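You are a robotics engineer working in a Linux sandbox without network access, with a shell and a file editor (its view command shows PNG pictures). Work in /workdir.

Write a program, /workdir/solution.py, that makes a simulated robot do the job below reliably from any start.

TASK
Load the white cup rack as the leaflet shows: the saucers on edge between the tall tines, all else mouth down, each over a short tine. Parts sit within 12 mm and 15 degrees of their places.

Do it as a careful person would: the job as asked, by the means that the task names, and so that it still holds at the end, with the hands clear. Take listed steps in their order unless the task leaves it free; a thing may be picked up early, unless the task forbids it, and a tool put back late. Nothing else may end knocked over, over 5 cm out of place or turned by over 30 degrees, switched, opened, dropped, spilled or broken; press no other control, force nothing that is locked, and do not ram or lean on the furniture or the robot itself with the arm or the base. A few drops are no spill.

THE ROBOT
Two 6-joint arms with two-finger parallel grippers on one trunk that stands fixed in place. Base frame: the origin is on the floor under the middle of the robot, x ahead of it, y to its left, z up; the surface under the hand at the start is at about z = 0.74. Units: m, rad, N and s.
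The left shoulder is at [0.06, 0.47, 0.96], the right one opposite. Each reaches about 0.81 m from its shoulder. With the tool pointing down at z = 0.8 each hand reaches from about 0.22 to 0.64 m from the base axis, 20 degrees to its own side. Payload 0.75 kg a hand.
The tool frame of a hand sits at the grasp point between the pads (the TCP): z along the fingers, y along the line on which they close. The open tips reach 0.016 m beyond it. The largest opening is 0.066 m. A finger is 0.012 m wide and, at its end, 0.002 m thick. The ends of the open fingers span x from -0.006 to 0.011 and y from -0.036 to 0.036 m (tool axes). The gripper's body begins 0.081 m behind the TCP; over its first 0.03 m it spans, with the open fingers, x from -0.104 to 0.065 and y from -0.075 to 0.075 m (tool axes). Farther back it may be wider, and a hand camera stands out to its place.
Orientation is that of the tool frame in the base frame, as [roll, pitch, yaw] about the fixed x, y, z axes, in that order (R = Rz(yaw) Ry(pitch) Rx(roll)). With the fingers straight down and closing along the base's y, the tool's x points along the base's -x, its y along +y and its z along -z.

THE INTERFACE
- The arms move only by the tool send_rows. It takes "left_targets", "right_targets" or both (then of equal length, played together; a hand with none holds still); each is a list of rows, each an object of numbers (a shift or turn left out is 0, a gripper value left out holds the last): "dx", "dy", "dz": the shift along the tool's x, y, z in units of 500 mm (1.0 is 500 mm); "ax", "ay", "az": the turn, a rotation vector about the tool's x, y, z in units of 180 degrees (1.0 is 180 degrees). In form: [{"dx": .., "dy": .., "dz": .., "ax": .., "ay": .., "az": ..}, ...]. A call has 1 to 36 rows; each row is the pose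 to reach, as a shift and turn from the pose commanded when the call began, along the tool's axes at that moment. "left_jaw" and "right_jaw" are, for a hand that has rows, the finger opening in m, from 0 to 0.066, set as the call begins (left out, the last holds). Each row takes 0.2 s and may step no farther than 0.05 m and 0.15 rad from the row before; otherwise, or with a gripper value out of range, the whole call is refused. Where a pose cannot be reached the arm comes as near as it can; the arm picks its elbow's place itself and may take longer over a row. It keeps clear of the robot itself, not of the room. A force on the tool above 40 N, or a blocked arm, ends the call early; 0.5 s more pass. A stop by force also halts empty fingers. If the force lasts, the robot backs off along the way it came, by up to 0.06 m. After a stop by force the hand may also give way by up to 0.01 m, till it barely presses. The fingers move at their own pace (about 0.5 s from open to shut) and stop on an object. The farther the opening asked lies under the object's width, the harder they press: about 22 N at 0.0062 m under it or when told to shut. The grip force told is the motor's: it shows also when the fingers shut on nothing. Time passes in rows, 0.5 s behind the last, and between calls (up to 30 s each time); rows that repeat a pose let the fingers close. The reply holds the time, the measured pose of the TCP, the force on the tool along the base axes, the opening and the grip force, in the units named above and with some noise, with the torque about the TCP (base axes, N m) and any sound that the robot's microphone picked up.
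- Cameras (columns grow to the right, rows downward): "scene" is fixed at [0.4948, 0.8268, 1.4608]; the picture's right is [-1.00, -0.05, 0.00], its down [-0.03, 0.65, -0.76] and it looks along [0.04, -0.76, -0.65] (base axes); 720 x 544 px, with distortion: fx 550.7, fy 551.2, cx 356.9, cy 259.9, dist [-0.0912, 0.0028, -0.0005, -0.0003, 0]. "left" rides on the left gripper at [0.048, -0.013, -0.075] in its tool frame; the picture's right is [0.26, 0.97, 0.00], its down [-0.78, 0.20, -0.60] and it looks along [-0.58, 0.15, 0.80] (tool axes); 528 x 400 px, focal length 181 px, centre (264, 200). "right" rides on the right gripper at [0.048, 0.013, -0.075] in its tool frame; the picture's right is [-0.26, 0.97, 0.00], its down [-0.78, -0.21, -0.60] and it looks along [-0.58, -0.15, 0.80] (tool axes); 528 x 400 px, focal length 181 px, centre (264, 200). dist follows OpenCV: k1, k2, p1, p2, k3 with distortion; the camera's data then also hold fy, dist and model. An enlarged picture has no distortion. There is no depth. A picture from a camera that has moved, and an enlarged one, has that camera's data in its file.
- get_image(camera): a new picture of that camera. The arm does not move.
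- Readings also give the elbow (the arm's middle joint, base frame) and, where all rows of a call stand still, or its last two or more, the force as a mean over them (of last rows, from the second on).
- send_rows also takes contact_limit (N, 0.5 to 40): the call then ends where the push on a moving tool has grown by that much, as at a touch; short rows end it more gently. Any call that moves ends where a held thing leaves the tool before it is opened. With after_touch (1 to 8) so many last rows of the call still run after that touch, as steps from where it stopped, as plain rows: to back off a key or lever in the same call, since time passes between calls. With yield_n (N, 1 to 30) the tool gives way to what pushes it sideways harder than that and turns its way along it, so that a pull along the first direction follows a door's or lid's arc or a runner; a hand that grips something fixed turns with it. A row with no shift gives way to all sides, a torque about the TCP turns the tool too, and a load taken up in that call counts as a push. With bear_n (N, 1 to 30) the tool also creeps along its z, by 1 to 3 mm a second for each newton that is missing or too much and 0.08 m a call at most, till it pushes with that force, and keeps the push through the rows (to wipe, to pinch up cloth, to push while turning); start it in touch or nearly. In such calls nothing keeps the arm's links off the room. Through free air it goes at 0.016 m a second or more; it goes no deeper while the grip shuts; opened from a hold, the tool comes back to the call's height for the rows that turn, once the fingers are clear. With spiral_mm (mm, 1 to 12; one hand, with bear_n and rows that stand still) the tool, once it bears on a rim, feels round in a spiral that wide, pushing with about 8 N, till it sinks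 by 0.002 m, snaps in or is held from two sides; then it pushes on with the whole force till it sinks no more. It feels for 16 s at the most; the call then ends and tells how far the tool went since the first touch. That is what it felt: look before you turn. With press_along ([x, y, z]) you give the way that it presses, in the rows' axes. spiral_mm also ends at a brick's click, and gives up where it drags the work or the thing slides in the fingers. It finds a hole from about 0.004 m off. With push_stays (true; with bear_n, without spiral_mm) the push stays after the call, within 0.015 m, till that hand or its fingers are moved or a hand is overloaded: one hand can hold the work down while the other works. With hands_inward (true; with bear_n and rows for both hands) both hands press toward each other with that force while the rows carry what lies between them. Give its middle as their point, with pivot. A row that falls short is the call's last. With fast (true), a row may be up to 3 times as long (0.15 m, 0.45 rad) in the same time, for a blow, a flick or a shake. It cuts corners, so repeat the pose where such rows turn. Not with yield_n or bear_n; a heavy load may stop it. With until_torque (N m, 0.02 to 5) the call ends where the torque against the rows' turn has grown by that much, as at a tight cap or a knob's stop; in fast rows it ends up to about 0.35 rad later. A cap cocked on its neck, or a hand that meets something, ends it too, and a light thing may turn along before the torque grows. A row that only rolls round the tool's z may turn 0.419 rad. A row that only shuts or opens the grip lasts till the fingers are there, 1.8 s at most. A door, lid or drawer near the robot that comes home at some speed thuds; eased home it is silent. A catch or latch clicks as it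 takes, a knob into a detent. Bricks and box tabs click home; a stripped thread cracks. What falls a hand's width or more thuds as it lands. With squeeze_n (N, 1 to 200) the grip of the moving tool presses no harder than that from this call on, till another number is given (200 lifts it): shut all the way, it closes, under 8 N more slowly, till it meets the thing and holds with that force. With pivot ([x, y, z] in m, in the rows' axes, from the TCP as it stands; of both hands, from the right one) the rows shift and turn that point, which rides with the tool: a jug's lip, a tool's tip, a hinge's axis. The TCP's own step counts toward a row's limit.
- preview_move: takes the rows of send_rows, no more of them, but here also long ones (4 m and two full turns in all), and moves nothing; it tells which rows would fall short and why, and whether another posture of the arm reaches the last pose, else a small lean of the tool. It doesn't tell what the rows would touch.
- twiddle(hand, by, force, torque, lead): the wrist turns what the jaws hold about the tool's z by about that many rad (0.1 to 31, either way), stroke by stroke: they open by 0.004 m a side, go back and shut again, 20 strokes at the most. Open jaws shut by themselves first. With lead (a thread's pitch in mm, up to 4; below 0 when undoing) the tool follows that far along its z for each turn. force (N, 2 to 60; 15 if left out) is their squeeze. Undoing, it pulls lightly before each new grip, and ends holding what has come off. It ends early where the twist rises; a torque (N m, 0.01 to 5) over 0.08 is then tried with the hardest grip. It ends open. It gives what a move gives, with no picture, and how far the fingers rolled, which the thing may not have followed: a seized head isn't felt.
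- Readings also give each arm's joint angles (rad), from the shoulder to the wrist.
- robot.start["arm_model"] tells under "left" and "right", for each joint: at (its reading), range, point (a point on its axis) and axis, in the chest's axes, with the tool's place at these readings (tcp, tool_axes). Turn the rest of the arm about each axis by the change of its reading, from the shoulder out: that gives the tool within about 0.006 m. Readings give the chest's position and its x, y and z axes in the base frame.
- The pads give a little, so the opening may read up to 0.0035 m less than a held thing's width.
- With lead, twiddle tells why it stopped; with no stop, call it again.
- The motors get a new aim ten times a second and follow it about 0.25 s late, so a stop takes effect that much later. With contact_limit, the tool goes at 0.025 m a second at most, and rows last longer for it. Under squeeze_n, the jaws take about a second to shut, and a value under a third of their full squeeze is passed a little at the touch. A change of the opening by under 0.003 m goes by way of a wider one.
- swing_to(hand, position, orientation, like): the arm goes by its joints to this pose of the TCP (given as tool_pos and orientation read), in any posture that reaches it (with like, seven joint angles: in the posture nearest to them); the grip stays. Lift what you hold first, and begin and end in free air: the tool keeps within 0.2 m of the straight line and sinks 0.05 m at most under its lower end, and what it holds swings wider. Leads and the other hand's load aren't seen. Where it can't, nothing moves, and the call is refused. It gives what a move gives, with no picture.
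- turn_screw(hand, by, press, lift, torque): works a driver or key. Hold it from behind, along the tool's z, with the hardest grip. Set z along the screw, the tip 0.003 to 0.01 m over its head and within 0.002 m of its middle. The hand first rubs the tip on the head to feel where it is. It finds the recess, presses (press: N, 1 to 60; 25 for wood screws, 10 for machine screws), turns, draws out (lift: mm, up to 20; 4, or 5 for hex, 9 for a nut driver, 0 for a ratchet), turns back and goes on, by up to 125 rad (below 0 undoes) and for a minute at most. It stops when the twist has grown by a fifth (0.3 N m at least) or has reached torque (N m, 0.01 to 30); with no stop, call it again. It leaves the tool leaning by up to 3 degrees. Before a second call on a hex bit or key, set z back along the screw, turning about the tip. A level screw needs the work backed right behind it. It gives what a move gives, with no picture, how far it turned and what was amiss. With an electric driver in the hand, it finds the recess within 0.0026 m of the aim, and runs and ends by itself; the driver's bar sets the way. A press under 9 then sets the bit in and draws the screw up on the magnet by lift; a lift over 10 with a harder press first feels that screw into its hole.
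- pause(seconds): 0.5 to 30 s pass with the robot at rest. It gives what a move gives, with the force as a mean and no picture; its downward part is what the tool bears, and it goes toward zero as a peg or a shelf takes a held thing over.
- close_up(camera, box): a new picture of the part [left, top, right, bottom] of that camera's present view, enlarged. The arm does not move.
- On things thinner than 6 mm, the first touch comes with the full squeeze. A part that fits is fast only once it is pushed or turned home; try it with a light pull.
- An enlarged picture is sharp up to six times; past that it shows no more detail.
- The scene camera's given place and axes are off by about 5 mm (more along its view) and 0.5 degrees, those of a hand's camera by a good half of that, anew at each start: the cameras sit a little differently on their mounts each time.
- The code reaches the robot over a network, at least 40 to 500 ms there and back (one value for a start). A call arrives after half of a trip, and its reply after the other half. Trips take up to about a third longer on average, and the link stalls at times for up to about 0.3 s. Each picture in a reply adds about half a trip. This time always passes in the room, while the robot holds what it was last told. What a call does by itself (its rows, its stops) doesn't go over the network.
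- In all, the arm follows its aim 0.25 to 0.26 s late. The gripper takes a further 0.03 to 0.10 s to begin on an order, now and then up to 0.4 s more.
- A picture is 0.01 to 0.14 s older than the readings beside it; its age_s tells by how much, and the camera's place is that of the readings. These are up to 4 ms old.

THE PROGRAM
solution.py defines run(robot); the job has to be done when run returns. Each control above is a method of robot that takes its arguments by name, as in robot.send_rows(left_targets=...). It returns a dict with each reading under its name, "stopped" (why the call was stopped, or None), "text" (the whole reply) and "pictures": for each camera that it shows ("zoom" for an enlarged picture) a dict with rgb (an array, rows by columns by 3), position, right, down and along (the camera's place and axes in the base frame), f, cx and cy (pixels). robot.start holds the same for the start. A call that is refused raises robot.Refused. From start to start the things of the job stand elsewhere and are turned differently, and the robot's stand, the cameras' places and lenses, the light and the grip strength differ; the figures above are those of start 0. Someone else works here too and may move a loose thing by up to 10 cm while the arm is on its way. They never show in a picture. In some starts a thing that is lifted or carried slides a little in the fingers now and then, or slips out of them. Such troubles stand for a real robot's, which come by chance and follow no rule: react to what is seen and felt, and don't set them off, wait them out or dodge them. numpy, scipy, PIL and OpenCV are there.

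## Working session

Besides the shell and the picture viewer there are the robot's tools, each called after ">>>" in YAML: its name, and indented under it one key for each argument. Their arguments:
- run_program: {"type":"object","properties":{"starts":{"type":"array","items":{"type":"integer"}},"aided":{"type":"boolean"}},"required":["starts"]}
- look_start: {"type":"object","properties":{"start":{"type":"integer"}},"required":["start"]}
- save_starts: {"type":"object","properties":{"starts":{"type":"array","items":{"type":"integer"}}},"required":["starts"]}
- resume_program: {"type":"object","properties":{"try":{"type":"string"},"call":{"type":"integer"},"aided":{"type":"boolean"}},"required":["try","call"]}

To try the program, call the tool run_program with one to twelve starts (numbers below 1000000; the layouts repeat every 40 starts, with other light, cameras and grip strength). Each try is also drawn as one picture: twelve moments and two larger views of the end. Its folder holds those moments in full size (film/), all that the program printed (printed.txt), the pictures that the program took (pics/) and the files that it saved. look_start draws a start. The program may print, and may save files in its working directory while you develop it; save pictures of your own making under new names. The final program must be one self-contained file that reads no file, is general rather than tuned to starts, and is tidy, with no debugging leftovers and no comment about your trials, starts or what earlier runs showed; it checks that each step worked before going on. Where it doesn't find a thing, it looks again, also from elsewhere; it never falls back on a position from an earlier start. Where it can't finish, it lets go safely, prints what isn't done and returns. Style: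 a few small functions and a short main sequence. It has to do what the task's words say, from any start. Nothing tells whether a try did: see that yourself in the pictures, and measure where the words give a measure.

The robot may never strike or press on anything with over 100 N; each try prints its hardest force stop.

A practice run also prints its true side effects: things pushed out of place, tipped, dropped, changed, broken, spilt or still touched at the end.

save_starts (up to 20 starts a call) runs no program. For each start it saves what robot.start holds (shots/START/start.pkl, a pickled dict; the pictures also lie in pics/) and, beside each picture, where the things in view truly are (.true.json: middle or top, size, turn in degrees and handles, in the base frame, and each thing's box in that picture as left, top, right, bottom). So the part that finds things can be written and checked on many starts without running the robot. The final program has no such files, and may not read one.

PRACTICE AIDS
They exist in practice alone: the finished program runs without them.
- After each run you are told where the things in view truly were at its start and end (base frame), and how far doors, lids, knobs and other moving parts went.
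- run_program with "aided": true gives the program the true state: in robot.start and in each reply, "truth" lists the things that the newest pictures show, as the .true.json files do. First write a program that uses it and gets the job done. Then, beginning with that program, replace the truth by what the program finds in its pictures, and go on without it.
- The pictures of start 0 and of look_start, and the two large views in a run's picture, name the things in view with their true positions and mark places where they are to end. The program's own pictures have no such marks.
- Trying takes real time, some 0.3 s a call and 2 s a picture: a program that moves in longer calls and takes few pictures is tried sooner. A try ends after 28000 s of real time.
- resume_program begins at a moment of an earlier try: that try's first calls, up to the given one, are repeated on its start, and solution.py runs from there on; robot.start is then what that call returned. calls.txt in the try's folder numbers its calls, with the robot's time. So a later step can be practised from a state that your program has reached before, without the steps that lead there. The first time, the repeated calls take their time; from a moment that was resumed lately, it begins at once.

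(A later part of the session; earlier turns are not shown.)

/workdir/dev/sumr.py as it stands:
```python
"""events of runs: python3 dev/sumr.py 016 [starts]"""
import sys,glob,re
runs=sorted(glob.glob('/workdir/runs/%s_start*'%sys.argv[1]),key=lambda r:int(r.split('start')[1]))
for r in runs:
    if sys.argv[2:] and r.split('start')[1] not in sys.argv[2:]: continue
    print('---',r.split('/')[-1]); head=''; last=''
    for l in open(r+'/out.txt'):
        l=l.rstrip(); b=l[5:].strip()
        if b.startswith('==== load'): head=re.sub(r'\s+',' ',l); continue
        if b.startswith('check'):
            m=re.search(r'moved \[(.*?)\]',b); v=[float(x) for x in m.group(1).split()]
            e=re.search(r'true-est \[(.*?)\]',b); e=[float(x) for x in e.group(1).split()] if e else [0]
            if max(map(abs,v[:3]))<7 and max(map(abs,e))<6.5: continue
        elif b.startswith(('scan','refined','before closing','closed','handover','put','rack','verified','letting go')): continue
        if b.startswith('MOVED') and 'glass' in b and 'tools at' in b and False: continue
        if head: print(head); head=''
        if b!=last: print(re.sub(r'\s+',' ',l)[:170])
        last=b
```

>>> run_program:
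  starts: [46,48,51,52,56,57,58,59,60]
  aided: true

```text
start 46: the program ran to its end; ended at 2443 s after 1059 calls; force stops 2, the hardest at 49 N; side effects: none; picture: runs/024_start46/film.png
truly, at the start (base frame, m): espresso saucer middle [0.57, 0.349, 0.808], turned -90.0 degrees; espresso saucer middle [0.57, 0.303, 0.808], turned -90.0 degrees; espresso saucer middle [0.57, 0.257, 0.808], turned -90.0 degrees; espresso saucer middle [0.57, 0.211, 0.808], turned -90.0 degrees; espresso cup middle [0.445, 0.345, 0.775], turned 51.0 degrees; espresso cup middle [0.434, 0.222, 0.775], turned -96.0 degrees; espresso cup middle [0.363, 0.33, 0.775], turned -90.0 degrees; espresso cup middle [0.363, 0.235, 0.775], turned -90.0 degrees; shot glass middle [0.583, -0.393, 0.778], turned -5.0 degrees; shot glass middle [0.531, -0.551, 0.76], turned 1.0 degrees; shot glass middle [0.371, -0.528, 0.77], turned -20.0 degrees; shot glass middle [0.735, -0.403, 0.77], turned -123.0 degrees; egg cup middle [0.458, -0.317, 0.77], turned -132.0 degrees; egg cup middle [0.438, -0.422, 0.77], turned -90.0 degrees; egg cup middle [0.356, -0.33, 0.77], turned -90.0 degrees; egg cup middle [0.356, -0.422, 0.77], turned -90.0 degrees
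truly, at the end (base frame, m): espresso saucer middle [0.554, 0.099, 0.817], turned -1.0 degrees; espresso saucer middle [0.554, 0.054, 0.817], turned -3.0 degrees; espresso saucer middle [0.554, 0.009, 0.817], turned 0.0 degrees; espresso saucer middle [0.554, -0.036, 0.817], turned -179.0 degrees; espresso cup middle [0.447, 0.003, 0.783], turned 23.0 degrees; espresso cup middle [0.382, 0.089, 0.783], turned -172.0 degrees; espresso cup middle [0.449, 0.091, 0.783], turned -133.0 degrees; espresso cup middle [0.381, 0.002, 0.783], turned 130.0 degrees; shot glass middle [0.58, -0.114, 0.786], turned 17.0 degrees; shot glass middle [0.58, -0.192, 0.786], turned -87.0 degrees; shot glass middle [0.514, -0.115, 0.786], turned 47.0 degrees; shot glass middle [0.515, -0.193, 0.786], turned 6.0 degrees; egg cup middle [0.381, -0.117, 0.778], turned -41.0 degrees; egg cup middle [0.448, -0.192, 0.778], turned -132.0 degrees; egg cup middle [0.38, -0.192, 0.778], turned -50.0 degrees; egg cup middle [0.448, -0.115, 0.778], turned -31.0 degrees

start 48: the program ran to its end; ended at 2252 s after 831 calls; force stops 0; side effects: none; picture: runs/024_start48/film.png
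truly, at the start (base frame, m): espresso saucer middle [0.52, 0.349, 0.808], turned -90.0 degrees; espresso saucer middle [0.52, 0.303, 0.808], turned -90.0 degrees; espresso saucer middle [0.52, 0.257, 0.808], turned -90.0 degrees; espresso saucer middle [0.52, 0.211, 0.808], turned -90.0 degrees; espresso cup middle [0.405, 0.33, 0.775], turned -90.0 degrees; espresso cup middle [0.405, 0.235, 0.775], turned -90.0 degrees; espresso cup middle [0.328, 0.343, 0.775], turned 103.0 degrees; espresso cup middle [0.303, 0.25, 0.775], turned 153.0 degrees; shot glass middle [0.569, -0.382, 0.778], turned 12.0 degrees; shot glass middle [0.466, -0.303, 0.778], turned -40.0 degrees; shot glass middle [0.524, -0.555, 0.759], turned -175.0 degrees; shot glass middle [0.646, -0.303, 0.77], turned -99.0 degrees; egg cup middle [0.388, -0.33, 0.77], turned -90.0 degrees; egg cup middle [0.388, -0.422, 0.77], turned -90.0 degrees; egg cup middle [0.306, -0.33, 0.77], turned -90.0 degrees; egg cup middle [0.306, -0.422, 0.77], turned -90.0 degrees
truly, at the end (base frame, m): espresso saucer middle [0.504, 0.099, 0.817], turned -4.0 degrees; espresso saucer middle [0.504, -0.036, 0.817], turned 0.0 degrees; espresso saucer middle [0.504, 0.054, 0.817], turned -3.0 degrees; espresso saucer middle [0.504, 0.009, 0.817], turned -3.0 degrees; espresso cup middle [0.397, 0.091, 0.783], turned -163.0 degrees; espresso cup middle [0.398, 0.004, 0.783], turned 171.0 degrees; espresso cup middle [0.331, 0.005, 0.783], turned -49.0 degrees; espresso cup middle [0.331, 0.093, 0.783], turned -59.0 degrees; shot glass middle [0.529, -0.192, 0.786], turned 17.0 degrees; shot glass middle [0.461, -0.193, 0.786], turned 104.0 degrees; shot glass middle [0.532, -0.117, 0.786], turned 99.0 degrees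; shot glass middle [0.463, -0.115, 0.786], turned -36.0 degrees; egg cup middle [0.397, -0.191, 0.778], turned -112.0 degrees; egg cup middle [0.397, -0.116, 0.778], turned -64.0 degrees; egg cup middle [0.328, -0.193, 0.778], turned -18.0 degrees; egg cup middle [0.331, -0.115, 0.778], turned 116.0 degrees

start 51: the program ran to its end; ended at 1950 s after 826 calls; force stops 0; side effects: none; picture: runs/024_start51/film.png
truly, at the start (base frame, m): espresso saucer middle [0.57, 0.399, 0.808], turned -90.0 degrees; espresso saucer middle [0.57, 0.353, 0.808], turned -90.0 degrees; espresso saucer middle [0.57, 0.307, 0.808], turned -90.0 degrees; espresso saucer middle [0.57, 0.261, 0.808], turned -90.0 degrees; espresso cup middle [0.455, 0.38, 0.775], turned -90.0 degrees; espresso cup middle [0.443, 0.278, 0.775], turned 126.0 degrees; espresso cup middle [0.363, 0.38, 0.775], turned -90.0 degrees; espresso cup middle [0.353, 0.275, 0.775], turned -135.0 degrees; shot glass middle [0.635, -0.249, 0.778], turned -81.0 degrees; shot glass middle [0.446, -0.501, 0.76], turned -9.0 degrees; shot glass middle [0.769, -0.301, 0.77], turned 43.0 degrees; shot glass middle [0.527, -0.305, 0.778], turned 9.0 degrees; egg cup middle [0.438, -0.28, 0.77], turned -90.0 degrees; egg cup middle [0.438, -0.372, 0.77], turned -90.0 degrees; egg cup middle [0.356, -0.28, 0.77], turned -90.0 degrees; egg cup middle [0.345, -0.379, 0.77], turned 158.0 degrees
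truly, at the end (base frame, m): espresso saucer middle [0.554, 0.012, 0.818], turned 1.0 degrees; espresso saucer middle [0.554, 0.059, 0.817], turned -4.0 degrees; espresso saucer middle [0.554, 0.103, 0.818], turned -2.0 degrees; espresso saucer middle [0.554, 0.149, 0.817], turned -3.0 degrees; espresso cup middle [0.447, 0.055, 0.783], turned -157.0 degrees; espresso cup middle [0.38, 0.142, 0.783], turned 166.0 degrees; espresso cup middle [0.447, 0.142, 0.783], turned -140.0 degrees; espresso cup middle [0.381, 0.053, 0.783], turned -147.0 degrees; shot glass middle [0.513, -0.066, 0.786], turned 3.0 degrees; shot glass middle [0.578, -0.064, 0.786], turned -7.0 degrees; shot glass middle [0.514, -0.142, 0.786], turned -169.0 degrees; shot glass middle [0.58, -0.14, 0.786], turned 74.0 degrees; egg cup middle [0.381, -0.065, 0.778], turned -2.0 degrees; egg cup middle [0.381, -0.143, 0.778], turned 110.0 degrees; egg cup middle [0.448, -0.142, 0.778], turned 158.0 degrees; egg cup middle [0.448, -0.061, 0.778], turned 90.0 degrees

start 52: the program ran to its end; ended at 2395 s after 997 calls; force stops 0; side effects: none; picture: runs/024_start52/film.png
truly, at the start (base frame, m): espresso saucer middle [0.57, 0.349, 0.808], turned -90.0 degrees; espresso saucer middle [0.57, 0.303, 0.808], turned -90.0 degrees; espresso saucer middle [0.57, 0.257, 0.808], turned -90.0 degrees; espresso saucer middle [0.57, 0.211, 0.808], turned -90.0 degrees; espresso cup middle [0.455, 0.33, 0.775], turned -90.0 degrees; espresso cup middle [0.455, 0.235, 0.775], turned -90.0 degrees; espresso cup middle [0.363, 0.33, 0.775], turned -90.0 degrees; espresso cup middle [0.376, 0.247, 0.775], turned -52.0 degrees; shot glass middle [0.59, -0.299, 0.778],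 turned 160.0 degrees; shot glass middle [0.486, -0.551, 0.76], turned 11.0 degrees; shot glass middle [0.763, -0.289, 0.77], turned -135.0 degrees; shot glass middle [0.612, -0.48, 0.778], turned 166.0 degrees; egg cup middle [0.438, -0.348, 0.77], turned -21.0 degrees; egg cup middle [0.438, -0.422, 0.77], turned -90.0 degrees; egg cup middle [0.356, -0.33, 0.77], turned -90.0 degrees; egg cup middle [0.356, -0.422, 0.77], turned -90.0 degrees
truly, at the end (base frame, m): espresso saucer middle [0.554, -0.036, 0.817], turned 0.0 degrees; espresso saucer middle [0.554, 0.009, 0.817], turned -2.0 degrees; espresso saucer middle [0.554, 0.054, 0.817], turned -9.0 degrees; espresso saucer middle [0.554, 0.099, 0.817], turned -5.0 degrees; espresso cup middle [0.38, 0.092, 0.783], turned 159.0 degrees; espresso cup middle [0.448, 0.006, 0.783], turned -26.0 degrees; espresso cup middle [0.382, 0.005, 0.783], turned 168.0 degrees; espresso cup middle [0.45, 0.093, 0.783], turned 149.0 degrees; shot glass middle [0.514, -0.117, 0.786], turned -73.0 degrees; shot glass middle [0.58, -0.117, 0.786], turned -108.0 degrees; shot glass middle [0.511, -0.192, 0.786], turned 25.0 degrees; shot glass middle [0.58, -0.191, 0.786], turned -128.0 degrees; egg cup middle [0.446, -0.19, 0.778], turned 97.0 degrees; egg cup middle [0.445, -0.114, 0.778], turned -5.0 degrees; egg cup middle [0.379, -0.188, 0.778], turned 172.0 degrees; egg cup middle [0.381, -0.111, 0.778], turned 92.0 degrees

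start 56: the program ran to its end; ended at 2055 s after 820 calls; force stops 0; side effects: none; picture: runs/024_start56/film.png
truly, at the start (base frame, m): espresso saucer middle [0.52, 0.399, 0.808], turned -90.0 degrees; espresso saucer middle [0.52, 0.353, 0.808], turned -90.0 degrees; espresso saucer middle [0.52, 0.307, 0.808], turned -90.0 degrees; espresso saucer middle [0.52, 0.261, 0.808], turned -90.0 degrees; espresso cup middle [0.406, 0.361, 0.775], turned -105.0 degrees; espresso cup middle [0.405, 0.285, 0.775], turned -90.0 degrees; espresso cup middle [0.319, 0.366, 0.775], turned -6.0 degrees; espresso cup middle [0.313, 0.285, 0.775], turned -90.0 degrees; shot glass middle [0.593, -0.492, 0.77], turned 33.0 degrees; shot glass middle [0.687, -0.257, 0.77], turned -40.0 degrees; shot glass middle [0.48, -0.416, 0.778], turned -10.0 degrees; shot glass middle [0.555, -0.347, 0.778], turned 172.0 degrees; egg cup middle [0.391, -0.261, 0.77], turned -18.0 degrees; egg cup middle [0.388, -0.372, 0.77], turned -90.0 degrees; egg cup middle [0.312, -0.261, 0.77], turned -139.0 degrees; egg cup middle [0.291, -0.381, 0.77], turned -43.0 degrees
truly, at the end (base frame, m): espresso saucer middle [0.504, 0.014, 0.817], turned 0.0 degrees; espresso saucer middle [0.504, 0.059, 0.817], turned -2.0 degrees; espresso saucer middle [0.504, 0.104, 0.817], turned -5.0 degrees; espresso saucer middle [0.504, 0.148, 0.817], turned -173.0 degrees; espresso cup middle [0.398, 0.053, 0.783], turned -174.0 degrees; espresso cup middle [0.396, 0.144, 0.783], turned 92.0 degrees; espresso cup middle [0.331, 0.142, 0.783], turned 146.0 degrees; espresso cup middle [0.331, 0.056, 0.783], turned 118.0 degrees; shot glass middle [0.53, -0.064, 0.786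], turned -2.0 degrees; shot glass middle [0.461, -0.065, 0.786], turned -52.0 degrees; shot glass middle [0.464, -0.142, 0.786], turned 95.0 degrees; shot glass middle [0.531, -0.14, 0.786], turned -99.0 degrees; egg cup middle [0.331, -0.063, 0.778], turned -59.0 degrees; egg cup middle [0.396, -0.064, 0.778], turned -4.0 degrees; egg cup middle [0.332, -0.142, 0.778], turned -149.0 degrees; egg cup middle [0.397, -0.141, 0.778], turned -59.0 degrees

start 57: the program ran to its end; ended at 2554 s after 1048 calls; force stops 0; side effects: none; picture: runs/024_start57/film.png
truly, at the start (base frame, m): espresso saucer middle [0.62, 0.349, 0.808], turned -90.0 degrees; espresso saucer middle [0.62, 0.303, 0.808], turned -90.0 degrees; espresso saucer middle [0.62, 0.257, 0.808], turned -90.0 degrees; espresso saucer middle [0.62, 0.211, 0.808], turned -90.0 degrees; espresso cup middle [0.505, 0.33, 0.775], turned -90.0 degrees; espresso cup middle [0.495, 0.243, 0.775], turned 138.0 degrees; espresso cup middle [0.413, 0.33, 0.775], turned -90.0 degrees; espresso cup middle [0.397, 0.221, 0.775], turned 119.0 degrees; shot glass middle [0.783, -0.362, 0.77], turned -74.0 degrees; shot glass middle [0.565, -0.37, 0.778], turned 11.0 degrees; shot glass middle [0.616, -0.551, 0.76], turned 7.0 degrees; shot glass middle [0.377, -0.517, 0.77], turned -105.0 degrees; egg cup middle [0.488, -0.33, 0.77], turned -90.0 degrees; egg cup middle [0.406, -0.33, 0.77], turned -90.0 degrees; egg cup middle [0.39, -0.412, 0.77], turned 145.0 degrees; cup rack middle [0.528, -0.05, 0.793], turned -90.0 degrees
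truly, at the end (base frame, m): espresso saucer middle [0.604, 0.009, 0.817], turned 1.0 degrees; espresso saucer middle [0.604, -0.037, 0.817], turned 0.0 degrees; espresso saucer middle [0.605, 0.054, 0.817], turned -1.0 degrees; espresso saucer middle [0.604, 0.099, 0.818], turned 1.0 degrees; espresso cup middle [0.497, 0.001, 0.783], turned -178.0 degrees; espresso cup middle [0.43, 0.089, 0.783], turned 16.0 degrees; espresso cup middle [0.498, 0.091, 0.783], turned 6.0 degrees; espresso cup middle [0.431, 0.005, 0.783], turned -74.0 degrees; shot glass middle [0.563, -0.113, 0.786], turned 87.0 degrees; shot glass middle [0.63, -0.193, 0.786], turned -31.0 degrees; shot glass middle [0.63, -0.116, 0.786], turned -125.0 degrees; shot glass middle [0.563, -0.194, 0.786], turned 74.0 degrees; egg cup middle [0.43, -0.192, 0.778], turned 150.0 degrees; egg cup middle [0.496, -0.116, 0.778], turned -134.0 degrees; egg cup middle [0.43, -0.115, 0.778], turned -40.0 degrees; egg cup middle [0.499, -0.193, 0.778], turned -99.0 degrees

start 58: the program ran to its end; ended at 2250 s after 780 calls; force stops 0; side effects: none; picture: runs/024_start58/film.png
truly, at the start (base frame, m): espresso saucer middle [0.52, 0.449, 0.808], turned -90.0 degrees; espresso saucer middle [0.52, 0.403, 0.808], turned -90.0 degrees; espresso saucer middle [0.52, 0.357, 0.808], turned -90.0 degrees; espresso saucer middle [0.52, 0.311, 0.808], turned -90.0 degrees; espresso cup middle [0.405, 0.43, 0.775], turned -90.0 degrees; espresso cup middle [0.405, 0.335, 0.775], turned -90.0 degrees; espresso cup middle [0.296, 0.424, 0.775], turned 35.0 degrees; espresso cup middle [0.313, 0.335, 0.775], turned -90.0 degrees; shot glass middle [0.637, -0.257, 0.77], turned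 -113.0 degrees; shot glass middle [0.5, -0.196, 0.778], turned -31.0 degrees; shot glass middle [0.454, -0.436, 0.77], turned 128.0 degrees; shot glass middle [0.562, -0.454, 0.76], turned 6.0 degrees; egg cup middle [0.397, -0.246, 0.77], turned -133.0 degrees; egg cup middle [0.388, -0.322, 0.77], turned -90.0 degrees; egg cup middle [0.287, -0.227, 0.77], turned 10.0 degrees; egg cup middle [0.306, -0.322, 0.77], turned -90.0 degrees
truly, at the end (base frame, m): espresso saucer middle [0.504, 0.064, 0.817], turned -4.0 degrees; espresso saucer middle [0.504, 0.109, 0.817], turned -4.0 degrees; espresso saucer middle [0.504, 0.154, 0.817], turned -2.0 degrees; espresso saucer middle [0.504, 0.199, 0.817], turned -6.0 degrees; espresso cup middle [0.33, 0.103, 0.783], turned -165.0 degrees; espresso cup middle [0.397, 0.105, 0.783], turned -161.0 degrees; espresso cup middle [0.33, 0.193, 0.783], turned 106.0 degrees; espresso cup middle [0.394, 0.194, 0.783], turned -56.0 degrees; shot glass middle [0.463, -0.016, 0.786], turned 24.0 degrees; shot glass middle [0.463, -0.091, 0.786], turned 93.0 degrees; shot glass middle [0.53, -0.09, 0.786], turned 100.0 degrees; shot glass middle [0.531, -0.015, 0.786], turned -62.0 degrees; egg cup middle [0.396, -0.013, 0.778], turned 48.0 degrees; egg cup middle [0.396, -0.092, 0.778], turned -15.0 degrees; egg cup middle [0.331, -0.09, 0.778], turned -102.0 degrees; egg cup middle [0.331, -0.014, 0.778], turned 12.0 degrees

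start 59: the program ran to its end; ended at 1957 s after 794 calls; force stops 0; side effects: none; picture: runs/024_start59/film.png
truly, at the start (base frame, m): espresso saucer middle [0.57, 0.449, 0.808], turned -90.0 degrees; espresso saucer middle [0.57, 0.403, 0.808], turned -90.0 degrees; espresso saucer middle [0.57, 0.357, 0.808], turned -90.0 degrees; espresso saucer middle [0.57, 0.311, 0.808], turned -90.0 degrees; espresso cup middle [0.439, 0.43, 0.775], turned 159.0 degrees; espresso cup middle [0.455, 0.335, 0.775], turned -90.0 degrees; espresso cup middle [0.363, 0.43, 0.775], turned -90.0 degrees; espresso cup middle [0.365, 0.316, 0.775], turned -62.0 degrees; shot glass middle [0.455, -0.45, 0.77], turned 46.0 degrees; shot glass middle [0.618, -0.232, 0.778], turned 92.0 degrees; shot glass middle [0.546, -0.192, 0.778], turned 103.0 degrees; shot glass middle [0.656, -0.458, 0.76], turned 5.0 degrees; egg cup middle [0.438, -0.23, 0.77], turned -90.0 degrees; egg cup middle [0.438, -0.322, 0.77], turned -90.0 degrees; egg cup middle [0.356, -0.23, 0.77], turned -90.0 degrees; egg cup middle [0.365, -0.332, 0.77], turned -169.0 degrees
truly, at the end (base frame, m): espresso saucer middle [0.554, 0.154, 0.817], turned -4.0 degrees; espresso saucer middle [0.554, 0.199, 0.817], turned -4.0 degrees; espresso cup middle [0.446, 0.103, 0.783], turned -72.0 degrees; espresso cup middle [0.379, 0.192, 0.783], turned -155.0 degrees; espresso cup middle [0.448, 0.192, 0.783], turned 143.0 degrees; espresso cup middle [0.38, 0.104, 0.783], turned -150.0 degrees; shot glass middle [0.579, -0.092, 0.786], turned 9.0 degrees; shot glass middle [0.512, -0.015, 0.786], turned 169.0 degrees; shot glass middle [0.513, -0.093, 0.786], turned -11.0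 degrees; egg cup middle [0.446, -0.014, 0.778], turned 0.0 degrees; egg cup middle [0.447, -0.093, 0.778], turned -41.0 degrees; egg cup middle [0.38, -0.091, 0.778], turned -54.0 degrees; egg cup middle [0.382, -0.013, 0.778], turned 73.0 degrees

start 60: the program ran to its end; ended at 2093 s after 838 calls; force stops 0; side effects: none; picture: runs/024_start60/film.png
truly, at the start (base frame, m): espresso saucer middle [0.57, 0.449, 0.808], turned -90.0 degrees; espresso saucer middle [0.57, 0.403, 0.808], turned -90.0 degrees; espresso saucer middle [0.57, 0.357, 0.808], turned -90.0 degrees; espresso saucer middle [0.57, 0.311, 0.808], turned -90.0 degrees; espresso cup middle [0.445, 0.415, 0.775], turned 51.0 degrees; espresso cup middle [0.455, 0.335, 0.775], turned -90.0 degrees; espresso cup middle [0.363, 0.43, 0.775], turned -90.0 degrees; espresso cup middle [0.363, 0.335, 0.775], turned -90.0 degrees; shot glass middle [0.495, -0.444, 0.77], turned 96.0 degrees; shot glass middle [0.72, -0.323, 0.76], turned -85.0 degrees; shot glass middle [0.586, -0.299, 0.778], turned -79.0 degrees; shot glass middle [0.737, -0.198, 0.77], turned 152.0 degrees; egg cup middle [0.45, -0.196, 0.77], turned -64.0 degrees; egg cup middle [0.438, -0.322, 0.77], turned -90.0 degrees; egg cup middle [0.355, -0.207, 0.77], turned 171.0 degrees; egg cup middle [0.356, -0.322, 0.77], turned -90.0 degrees
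truly, at the end (base frame, m): espresso saucer middle [0.554, 0.064, 0.817], turned -9.0 degrees; espresso saucer middle [0.554, 0.154, 0.817], turned -2.0 degrees; espresso saucer middle [0.554, 0.109, 0.817], turned -5.0 degrees; espresso saucer middle [0.554, 0.199, 0.817], turned -6.0 degrees; espresso cup middle [0.445, 0.192, 0.783], turned 98.0 degrees; espresso cup middle [0.447, 0.107, 0.783], turned 163.0 degrees; espresso cup middle [0.379, 0.191, 0.783], turned 99.0 degrees; shot glass middle [0.58, -0.014, 0.786], turned 42.0 degrees; shot glass middle [0.513, -0.016, 0.786], turned 48.0 degrees; shot glass middle [0.582, -0.09, 0.786], turned -102.0 degrees; shot glass middle [0.513, -0.091, 0.786], turned 164.0 degrees; egg cup middle [0.382, -0.091, 0.778], turned -75.0 degrees; egg cup middle [0.446, -0.015, 0.778], turned -37.0 degrees; egg cup middle [0.379, -0.015, 0.778], turned 114.0 degrees; egg cup middle [0.447, -0.092, 0.778], turned -34.0 degrees
```

```bash
cd /workdir && export OMP_NUM_THREADS=1 OPENBLAS_NUM_THREADS=1 && for r in runs/024_*; do echo $r $(grep -c "rack view" $r/out.txt) $(tail -1 $r/out.txt); done; python3 dev/sumr.py 024 | grep -v "rack view\|belief" | cut -c1-190 | head -150
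```

```text
runs/024_start46 2 1059 end t 2443 cpu 429 rss 297 wall 2730
runs/024_start48 4 831 end t 2252 cpu 411 rss 301 wall 2433
runs/024_start51 0 826 end t 1950 cpu 362 rss 294 wall 2176
runs/024_start52 11 997 end t 2395 cpu 472 rss 307 wall 2719
runs/024_start56 2 820 end t 2055 cpu 397 rss 297 wall 2281
runs/024_start57 6 1048 end t 2554 cpu 463 rss 306 wall 2799
runs/024_start58 2 780 end t 2250 cpu 408 rss 294 wall 2411
runs/024_start59 0 794 end t 1957 cpu 352 rss 294 wall 2210
runs/024_start60 0 838 end t 2093 cpu 345 rss 295 wall 2232
--- 024_start46
 222 ==== load espresso cup [-33. 53.5 35. ] t 475
 264 the right arm did not finish a move: out of reach
 267 the left arm did not finish a move: out of reach
 291 ==== load espresso cup [-33. 141.5 35. ] t 612
 319 ==== load espresso cup [-99. 53.5 35. ] t 649
 347 ==== load espresso cup [-99. 141.5 35. ] t 686
 375 ==== load shot glass [ 99. -65. 38.] t 723
 378 the right arm did not finish a move: stopped in row 2 (right hand): the force on the tool passed its limit at 49 N (the readings are from after the stop); the comman
 386 MOVED shot glass [ 86. -313. 20.] tilt 84 tools at [861, 112]
 386 the right arm did not finish a move: stopped in row 2 (right hand): the force on the tool passed its limit at 40 N (the readings are from after the stop); the comman
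 395 MOVED espresso cup [ 110. -390. 27.] tilt 180 tools at [933, 10]
 396 MOVED shot glass [ 91. -311. 20.] tilt 84 tools at [858, 83]
 761 ==== load egg cup [ -99. -142. 30.] t 1723
 840 ==== inspect t 1927
 990 ==== load espresso cup [-99. 141.5 35. ] t 2286
1039 ==== inspect t 2398
1059 end t 2443 cpu 429 rss 297 wall 2730
--- 024_start48
 739 ==== load egg cup [ -99. -142. 30.] t 1986
 811 ==== inspect t 2204
 831 end t 2252 cpu 411 rss 301 wall 2433
--- 024_start51
 58 ==== load saucer [74.3 12.5 69. ] t 148
 79 MOVED cup rack [-2. 0. 45.] tilt 0 tools at [165, 186]
 97 ==== load saucer [74.3 57.5 69. ] t 234
 99 MOVED leaflet [330. 48. 125.] tilt 0 tools at [394, 699]
 106 MOVED grey work board [ 0. -0. 38.] tilt 0 tools at [370, 515]
 750 ==== load egg cup [ -99. -142. 30.] t 1759
 806 ==== inspect t 1901
 826 end t 1950 cpu 362 rss 294 wall 2176
--- 024_start52
 144 ==== load saucer [ 74.3 102.5 69. ] t 318
 153 MOVED grey work board [ 0. 0. 38.] tilt 0 tools at [326, 480]
 186 ==== load saucer [ 74.3 147.5 69. ] t 378
 213 approach missed [-1.3 0.7 -8.3] [-0.1 0.7 -4.5 0.4 0.2 -0.1] force [18.7, -18.3, 0.4] q2 0.79
 441 ==== load espresso cup [-99. 141.5 35. ] t 964
 452 TEXT ['stopped in row 7 (left hand): the held thing left the tool; the commanded pose is now the measured one']
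 452 MOVED espresso cup [-28. 387. 27.] tilt 0 tools at [96, 805]
 452 the left arm did not finish a move: stopped in row 7 (left hand): the held thing left the tool; the commanded pose is now the measured one
 640 ==== load shot glass [ 33. -65. 38.] t 1499
 688 approach missed [-0.2 -1.5 -6.2] [ 1.3 1.7 4. 0.4 -0.3 0.2] force [-3.9, -3.4, -7.0] q2 0.88
 911 ==== load egg cup [ -99. -142. 30.] t 2179
 921 MOVED egg cup [-124. -275. 22.] tilt 1 tools at [781, 19]
 977 ==== inspect t 2351
 997 end t 2395 cpu 472 rss 307 wall 2719
--- 024_start56
 59 ==== load saucer [74.3 12.5 69. ] t 158
 80 MOVED cup rack [-2. 0. 45.] tilt 0 tools at [154, 195]
 95 ==== load saucer [74.3 57.5 69. ] t 239
 97 MOVED leaflet [340. 45. 125.] tilt 0 tools at [401, 675]
 104 MOVED grey work board [-0. -0. 38.] tilt 0 tools at [370, 503]
 192 ==== load espresso cup [-33. 53.5 35. ] t 418
 208 check left w 51.9 moved [-1.5 -0.7 15.6 -1.7 2.2 1.1] phi 3 h 16 off 3.6 fit 0.50 true-est [-2.1 -0.7 1.4](tool) tilt true 86 est 87 yaw -19
 746 ==== load egg cup [ -99. -142. 30.] t 1857
 800 ==== inspect t 2002
 820 end t 2055 cpu 397 rss 297 wall 2281
--- 024_start57
 58 ==== load saucer [74.3 12.5 69. ] t 136
 81 approach missed [ 3.5 -5.1 5.6] [-2.1 -0.6 -4.8 -0.6 0.6 0.6] force [-17.3, -16.7, -7.4] q2 1.16
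 120 ==== load saucer [74.3 57.5 69. ] t 281
 163 approach missed [-2.7 3.6 -7.5] [ 0.7 0.4 4.7 -0.1 0. -0.1] force [16.0, 21.6, -2.0] q2 0.76
 175 ==== load saucer [ 74.3 102.5 69. ] t 389
 185 MOVED grey work board [ 0. 0. 38.] tilt 0 tools at [324, 501]
 249 ==== load espresso cup [-33. 53.5 35. ] t 517
 277 MOVED espresso cup [-32. 290. 28.] tilt 2 tools at [147, 260]
 289 MOVED espresso cup [-28. 288. 28.] tilt 3 tools at [146, 238]
 292 ==== load espresso cup [-33. 141.5 35. ] t 609
 318 MOVED espresso cup [-30. 284. 29.] tilt 6 tools at [174, 308]
 394 ==== load espresso cup [-99. 141.5 35. ] t 830
 467 check left w 50.5 moved [ 8. 0. -4.2 2.1 5.5 1.3] phi 170 h -6 off 4.7 fit 0.59 true-est [-0.2 -1. -0.5](tool) tilt true 173 est 174 yaw -102
 697 ==== load shot glass [ 33. -142. 38.] t 1644
 715 MOVED shot glass [-160. -517. 22.] tilt 0 tools at [1013, 185]
 717 the shot glass has been moved
 965 ==== load egg cup [ -99. -142. 30.] t 2352
1028 ==== inspect t 2506
1048 end t 2554 cpu 463 rss 306 wall 2799
--- 024_start58
 96 ==== load saucer [74.3 57.5 69. ] t 276
 98 MOVED leaflet [354. 61. 125.] tilt 0 tools at [399, 727]
 105 MOVED grey work board [-0. 0. 38.] tilt 0 tools at [370, 542]
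 711 ==== load egg cup [ -99. -142. 30.] t 2048
 760 ==== inspect t 2192
 780 end t 2250 cpu 408 rss 294 wall 2411
--- 024_start59
 96 ==== load saucer [74.3 57.5 69. ] t 242
 98 MOVED leaflet [342. 116. 125.] tilt 0 tools at [354, 794]
 168 ==== load saucer [ 74.3 147.5 69. ] t 371
 183 check left w 4.3 moved [ 0.2 -4.6 13.8 5.2 -5.2 -1.8] r53 z4.4 slant 1 lean -18 fit 0.69 true-est [ 0.6 -0.4 -1.8](tool) tilt true 85 est 85 yaw -23
 199 ==== load espresso cup [-33. 53.5 35. ] t 430
 215 check left w 51.3 moved [-1.6 -0. 16.5 -0.3 1.1 -2.4] phi 1 h 17 off 2.3 fit 0.46 true-est [-0.1 0.4 0.2](tool) tilt true 69 est 69 yaw -175
 641 ==== load egg cup [ -33. -142. 30.] t 1560
 656 check right w 38.0 moved [ 0.2 1.3 -9.3 1.2 -1.4 -1.5] phi 2 h -11 off 2.5 fit 0.49 true-est [-1.1 -0.9 0.4](tool) tilt true 72 est 68 yaw -161
 720 ==== load egg cup [ -99. -142. 30.] t 1762
 774 ==== inspect t 1905
 794 end t 1957 cpu 352 rss 294 wall 2210
--- 024_start60
 772 ==== load egg cup [ -99. -142. 30.] t 1924
 818 ==== inspect t 2041
 838 end t 2093 cpu 345 rss 295 wall 2232
```

```bash
cd /workdir && awk '$1>=222 && $1<=420' runs/024_start46/out.txt | cut -c1-220; awk '$1>=840' runs/024_start46/out.txt | cut -c1-220
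```

```text
 222   verified aucer [ 0.5  0.4 -0.8 -1.4 -3.1 -0.4] fit 0.41 true-est [-0.8  1.1  0.8] tilt true 90 est 89 yaw -1
 222 ==== load espresso cup [-33.   53.5  35. ] t 475
 227 scan o cup [-43. 272.  34.] 0.48 t2; o cup [-35. 394.  28.] 0.58 t0; o cup [-117.  379.   27.] 0.55 t1;
 230   refined [-1.3 -0.   0.   0.   0.  -6. ] fit 0.64 true-est [ 1.1  0.8 -1.1] tilt true 0 est 0 yaw 51
 231   before closing left true-est [-0.8  1.2  1.1](tool) tilt true 0 est 0 yaw 51
 232   closed left w 50.4 phi 0 h 2 off 0.1 tool tilt 0 true-est [-0.4  2.   1.1](tool) tilt true 1 est 0 yaw 51
 233  handover
 237   check left w 50.4 moved [ 0.1 -0.6 -0.8  3.  -4.9 -2.3] phi 6 h 1 off 0.6 fit 0.46 true-est [-2.2 -0.8  0.7](tool) tilt true 91 est 93 yaw -1
 240   before closing right true-est [ 0.1  2.2 -1. ](tool) tilt true 91 est 93 yaw -2
 241   closed right w 52.3 phi 165 h 3 off 1.3 tool tilt 72 true-est [ 0.1 -0.2 -1. ](tool) tilt true 91 est 93 yaw -2
 244  put
 248   check right w 52.6 moved [ 0.7 -0.7 -0.2 -2.5 -4.2  3.8] phi 169 h 4 off 1.4 fit 0.51 true-est [-1.8 -1.1  0.2](tool) tilt true 175 est 175 yaw 37
 248  put
 254   check right w 52.6 moved [ 0.1 -1.1  3.9  0.5  5.5  3.1] phi 164 h 4 off 1.6 fit 0.53 true-est [-0.1 -0.2 -0. ](tool) tilt true 174 est 175 yaw 54
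 264 the right arm did not finish a move: out of reach
 267 the left arm did not finish a move: out of reach
 270 the left arm did not finish a move: out of reach
 273 the left arm did not finish a move: out of reach
 276 the left arm did not finish a move: out of reach
 279 the left arm did not finish a move: out of reach
 282 the left arm did not finish a move: out of reach
 285 the left arm did not finish a move: out of reach
 288 the left arm did not finish a move: out of reach
 291 the left arm did not finish a move: out of reach
 291 ==== load espresso cup [-33.  141.5  35. ] t 612
 291  handover
 292 the left arm did not finish a move: out of reach
 295 the left arm did not finish a move: out of reach
 298 the left arm did not finish a move: out of reach
 301 the left arm did not finish a move: out of reach
 304 the left arm did not finish a move: out of reach
 307 the left arm did not finish a move: out of reach
 310 the left arm did not finish a move: out of reach
 313 the left arm did not finish a move: out of reach
 316 the left arm did not finish a move: out of reach
 319 the left arm did not finish a move: out of reach
 319 ==== load espresso cup [-99.   53.5  35. ] t 649
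 319  put
 320 the left arm did not finish a move: out of reach
 323 the left arm did not finish a move: out of reach
 326 the left arm did not finish a move: out of reach
 329 the left arm did not finish a move: out of reach
 332 the left arm did not finish a move: out of reach
 335 the left arm did not finish a move: out of reach
 338 the left arm did not finish a move: out of reach
 341 the left arm did not finish a move: out of reach
 344 the left arm did not finish a move: out of reach
 347 the left arm did not finish a move: out of reach
 347 ==== load espresso cup [-99.  141.5  35. ] t 686
 347  handover
 348 the left arm did not finish a move: out of reach
 351 the left arm did not finish a move: out of reach
 354 the left arm did not finish a move: out of reach
 357 the left arm did not finish a move: out of reach
 360 the left arm did not finish a move: out of reach
 363 the left arm did not finish a move: out of reach
 366 the left arm did not finish a move: out of reach
 369 the left arm did not finish a move: out of reach
 372 the left arm did not finish a move: out of reach
 375 the left arm did not finish a move: out of reach
 375 ==== load shot glass [ 99. -65.  38.] t 723
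 378 the right arm did not finish a move: stopped in row 2 (right hand): the force on the tool passed its limit at 49 N (the readings are from after the stop); the commanded pose is now the measured one
 386    MOVED shot glass [  86. -313.   20.] tilt 84 tools at [861, 112]
 386 the right arm did not finish a move: stopped in row 2 (right hand): the force on the tool passed its limit at 40 N (the readings are from after the stop); the commanded pose is now the measured one
 394   letting go true-est [-7.1  1.  10.4] tilt true 176 est 180 yaw 21
 395    MOVED espresso cup [ 110. -390.   27.] tilt 180 tools at [933, 10]
 396    MOVED shot glass [  91. -311.   20.] tilt 84 tools at [858, 83]
 408 scan glass [ 254. -354.   25.] 0.67 t0; glass [  49. -502.   16.] 0.68 t84; glass [  90. -312.   23.] 0.63 t84; glass [-110. -478.   23.] 0.61 t1;
 412 scan glass [ 254. -354.   25.] 0.67 t0; glass [  49. -502.   16.] 0.68 t84; glass [-110. -478.   23.] 0.61 t1; glass [  90. -313.   22.] 0.70 t85;
 415   refined [ 1.6  1.6  0.  -0.  -0.  -0. ] fit 0.66 true-est [-0.9  0.2 -1.8] tilt true 84 est 85 yaw 12
 418   before closing right true-est [ 0.7 -0.6  1.8](tool) tilt true 84 est 85 yaw 12
 419   closed right w 36.2 phi 90 h -12 off 1.7 tool tilt 8 true-est [ 0.8  1.2 -0.4](tool) tilt true 84 est 85 yaw 12
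 420  handover
 840 ==== inspect t 1927
 844   verified aucer [-0.1 -0.1  1.7 -1.2  3.1 -0.4] fit 0.27 true-est [-0.2  1.6 -1.7] tilt true 88 est 89 yaw -179
 844   verified aucer [-0.7  0.4 -0.6 -1.6 -1.2  0.2] fit 0.45 true-est [0.4 1.1 0.6] tilt true 88 est 88 yaw 0
 844   verified aucer [-1.1  1.  -0.1 -0.7 -0.5  0.2] fit 0.52 true-est [0.8 0.5 0.1] tilt true 89 est 89 yaw -3
 844   verified aucer [-1.6  0.9  1.2  0.3 -2.4 -0.8] fit 0.53 true-est [ 1.3  0.6 -1.2] tilt true 90 est 90 yaw -1
 853   verified glass [ 0.5  0.9  1.  -0.  -0.1 -7. ] fit 0.54 true-est [ 0.5  0.1 -1. ] tilt true 180 est 180 yaw 17
 853   verified glass [ 1.6 -0.   0.4  0.1  0.2 -7.1] fit 0.56 true-est [-0.6  0.  -0.4] tilt true 180 est 180 yaw -87
 853   verified glass [1.1 0.2 1.1 0.2 0.1 1.3] fit 0.57 true-est [-0.1 -0.2 -1.1] tilt true 180 est 180 yaw 47
 853   verified glass [ 1.9 -1.   1.3 -0.3  0.1  1.2] fit 0.60 true-est [ 0.1  0.  -1.3] tilt true 180 est 180 yaw 6
 857   verified g cup [ 1.8  0.1 -0.6  0.  -0.6 -1.8] fit 0.65 true-est [-0.8 -0.1  0.6] tilt true 180 est 179 yaw -31
 857   verified g cup [ 1.7  0.3 -0.  -0.2 -1.  -2.1] fit 0.68 true-est [-0.7 -0.3  0. ] tilt true 180 est 179 yaw -132
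 857   verified g cup [ 0.4 -2.  -0.7  0.1 -0.3 -1. ] fit 0.68 true-est [-0.4  0.   0.7] tilt true 180 est 180 yaw -41
 857   verified g cup [ 0.   0.1  0.  -0.3 -0.9 -0.2] fit 0.69 true-est [-1.  -0.1 -0. ] tilt true 180 est 179 yaw -50
 860 ==== load espresso cup [-33.   53.5  35. ] t 1973
 864 scan o cup [-43. 272.  34.] 0.48 t2; o cup [-117.  379.   27.] 0.55 t1; o cup [ 110. -391.   28.] 0.66 t180;
 867   refined [ 0.2  1.5  0.   0.  -0.   5.8] fit 0.62 true-est [ 0.  -0.2 -1.5] tilt true 180 est 180 yaw 21
 868   before closing right true-est [ 0.4 -0.2  1.4](tool) tilt true 180 est 180 yaw 21
 869   closed right w 51.7 phi 165 h 3 off 0.8 tool tilt 15 true-est [-0.6 -0.3  1.7](tool) tilt true 180 est 180 yaw 21
 870  put
 874   check right w 51.7 moved [ 2.6  0.7  0.5  1.2 -4.4 -0.4] phi 170 h 4 off 0.8 fit 0.46 true-est [-1.5 -0.8  0. ](tool) tilt true 179 est 176 yaw 38
 885   letting go true-est [ 1.5  0.2 -0.8] tilt true 178 est 180 yaw 23
 889   verified o cup [ 0.1  0.4 -0.1 -0.8 -0.8 -0.2] fit 0.58 true-est [-0.1 -0.9  0.1] tilt true 180 est 179 yaw 23
 889 ==== load espresso cup [-33.  141.5  35. ] t 2030
 894 scan o cup [-43. 272.  34.] 0.48 t2; o cup [-117.  285.   29.] 0.66 t1; o cup [-116.  380.   27.] 0.57 t3;
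 897   refined [-0.5  0.5  0.   0.  -0.  14.4] fit 0.65 true-est [-0.3 -0.9 -0.2] tilt true 0 est 3 yaw -90
 899   before closing left true-est [-0.2 -0.9  0.2](tool) tilt true 0 est 3 yaw -90
 900   closed left w 52.0 phi 1 h 1 off 0.1 tool tilt 3 true-est [-0.2  2.   0.3](tool) tilt true 0 est 3 yaw -90
 901  handover
 907   check left w 52.0 moved [-1.9 -0.9 -2.7  2.   0.6  5.9] phi 2 h -2 off 0.7 fit 0.42 true-est [-1.  -0.3  2.7](tool) tilt true 72 est 72 yaw -32
 911   before closing right true-est [-2.9  1.3 -2.1](tool) tilt true 72 est 72 yaw -32
 912   closed right w 50.2 phi 150 h -10 off 0.7 tool tilt 79 true-est [-2.9  0.3 -2.1](tool) tilt true 72 est 72 yaw -32
 915  put
 920   check right w 50.2 moved [-2.7 -1.2  0.5  1.2 -5.2  1.6] phi 156 h -6 off 2.2 fit 0.45 true-est [-0.4 -0.3 -1.4](tool) tilt true 178 est 174 yaw -151
 920  handover
 925   check right w 50.2 moved [-0.8 -2.   0.6 -4.5  4.4  1.6] phi 151 h -6 off 2.5 fit 0.59 true-est [0.5 1.2 0.3](tool) tilt true 95 est 91 yaw -131
 925  put
 930   check right w 50.2 moved [ 0.9  0.7  0.8  3.6 -1.5  0.5] phi 153 h -6 off 2.0 fit 0.49 true-est [-0.2 -0.6 -0.5](tool) tilt true 174 est 176 yaw -135
 944   letting go true-est [-0.2  0.3  0.7] tilt true 177 est 180 yaw -133
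 948   verified o cup [ 1.7 -0.7 -1.   0.2 -0.8 -0.6] fit 0.57 true-est [0.3 0.2 1. ] tilt true 180 est 179 yaw -133
 948 ==== load espresso cup [-99.   53.5  35. ] t 2185
 953 scan o cup [-46. 272.  28.] 0.56 t1; o cup [-116.  286.   28.] 0.58 t3;
 956   refined [-0.9  0.2  0.  -0.   0.  12.7] fit 0.62 true-est [ 0.4 -0.8 -0.7] tilt true 0 est 3 yaw -90
 957   before closing left true-est [-0.7 -0.5  0.7](tool) tilt true 0 est 3 yaw -90
 958   closed left w 51.9 phi 0 h 3 off 0.6 tool tilt 3 true-est [-0.5  1.1  0.8](tool) tilt true 0 est 3 yaw -90
 959  handover
 963   check left w 51.9 moved [ 0.3 -1.3 -0.7 -2.6 -1.3  4. ] phi 3 h 2 off 0.6 fit 0.55 true-est [-1.6 -1.8  0.4](tool) tilt true 90 est 87 yaw 3
 967   before closing right true-est [ 1.1  3.5 -0.4](tool) tilt true 90 est 87 yaw 3
 968   closed right w 51.3 phi 180 h 0 off 0.4 tool tilt 92 true-est [ 0.5 -0.3 -1.4](tool) tilt true 90 est 88 yaw 3
 971  put
 975   check right w 51.3 moved [-1.   0.4 -0.6  1.5 -5.  -0. ] phi 175 h 1 off 0.1 fit 0.51 true-est [ 0.5 -1.3 -1. ](tool) tilt true 175 est 175 yaw 144
 986   letting go true-est [ 0.1 -1.5  0.6] tilt true 180 est 179 yaw 130
 990   verified o cup [ 0.3 -1.7 -1.4  0.5 -0.6  1.9] fit 0.60 true-est [-0.3  0.2  1.4] tilt true 180 est 179 yaw 130
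 990 ==== load espresso cup [-99.  141.5  35. ] t 2286
 995 scan o cup [-46. 272.  27.] 0.57 t2;
 998   refined [-1.3  0.4  0.  -0.   0.  -1.1] fit 0.68 true-est [ 0.9 -0.4 -0.3] tilt true 0 est 2 yaw -96
 999   before closing left true-est [-1.   0.1  0.3](tool) tilt true 0 est 2 yaw -96
1000   closed left w 51.4 phi 0 h 2 off 0.4 tool tilt 2 true-est [-1.8  1.6  0.3](tool) tilt true 0 est 2 yaw -96
1001  handover
1005   check left w 51.4 moved [-4.1  0.1  2.6  1.1  0.1 -2.1] phi 1 h 5 off 4.0 fit 0.40 true-est [ 1.2 -1.1 -3.7](tool) tilt true 71 est 71 yaw -12
1009   before closing right true-est [-1.9  0.8  2.7](tool) tilt true 71 est 71 yaw -12
1010   closed right w 49.3 phi 150 h -10 off 0.2 tool tilt 83 true-est [-1.8  0.8  3.5](tool) tilt true 71 est 71 yaw -12
1013  put
1018   check right w 49.4 moved [ 1.  -0.4  5.1  3.9  3.1  0.1] phi 153 h -13 off 3.7 fit 0.53 true-est [ 0.6  1.  -0.8](tool) tilt true 177 est 175 yaw 175
1030   letting go true-est [-0.5 -1.1  1. ] tilt true 175 est 180 yaw -172
1034   verified o cup [ 0.7 -2.3  1.4  0.4  1.2 -2. ] fit 0.45 true-est [ 0.3 -0.2 -1.4] tilt true 180 est 179 yaw -172
1039 ==== inspect t 2398
1043   verified aucer [-0.1 -0.1  1.  -0.6 10.  -0.3] fit 0.27 true-est [-0.2  1.6 -1. ] tilt true 88 est 89 yaw -179
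1043   verified aucer [-0.5  0.4 -0.5 -1.6 -0.4  0.2] fit 0.45 true-est [0.2 1.1 0.5] tilt true 88 est 88 yaw 0
1043   verified aucer [-0.9  1.1 -0.3 -1.1 -0.9  0.1] fit 0.53 true-est [0.6 0.4 0.3] tilt true 89 est 89 yaw -3
1043   verified aucer [-1.7  1.   1.3  0.4  9.4 -0.6] fit 0.53 true-est [ 1.4  0.5 -1.3] tilt true 90 est 90 yaw -1
1047   verified o cup [-0.5 -0.7 -0.1 -1.  -1.3 -0.7] fit 0.55 true-est [0.5 0.2 0.1] tilt true 180 est 178 yaw 23
1047   verified o cup [ 2.  -1.1 -1.1 -0.1 -0.5  3.2] fit 0.56 true-est [-0.   0.6  1.1] tilt true 180 est 180 yaw -133
1047   verified o cup [ 0.4 -2.1  1.1 -1.1  0.5  3.3] fit 0.51 true-est [-0.4  0.6 -1.1] tilt true 180 est 179 yaw 130
1047   verified o cup [ 0.5 -2.7 -2.  -0.  -0.2  1.5] fit 0.51 true-est [0.5 0.2 2. ] tilt true 180 est 180 yaw -172
1052   verified glass [ 0.5  0.7  0.1 -0.1  0.1 -8.5] fit 0.54 true-est [ 0.5  0.3 -0.1] tilt true 180 est 180 yaw 17
1052   verified glass [ 1.3 -0.2  0.6  0.   0.2 -0.9] fit 0.57 true-est [-0.3  0.2 -0.6] tilt true 180 est 180 yaw -87
1052   verified glass [0.8 0.  0.6 0.1 0.1 0.2] fit 0.56 true-est [ 0.2 -0.  -0.6] tilt true 180 est 180 yaw 47
1052   verified glass [ 1.7 -1.3  0.6 -0.2  0.3  1. ] fit 0.61 true-est [ 0.3  0.3 -0.6] tilt true 180 est 180 yaw 6
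1056   verified g cup [ 1.8  0.2 -0.9 -0.1 -0.3 -1.9] fit 0.65 true-est [-0.8 -0.2  0.9] tilt true 180 est 180 yaw -31
1056   verified g cup [ 1.6  0.5 -0.5 -0.6 -0.8 -2.6] fit 0.68 true-est [-0.6 -0.5  0.5] tilt true 180 est 179 yaw -132
1056   verified g cup [ 0.3 -2.  -0.7 -0.1 -0.2 -1.6] fit 0.68 true-est [-0.3  0.   0.7] tilt true 180 est 180 yaw -41
1056   verified g cup [-0.1  0.  -0.  -0.2 -0.7 -0.5] fit 0.68 true-est [-0.9 -0.   0. ] tilt true 180 est 179 yaw -50
1059 end t 2443 cpu 429 rss 297 wall 2730
```

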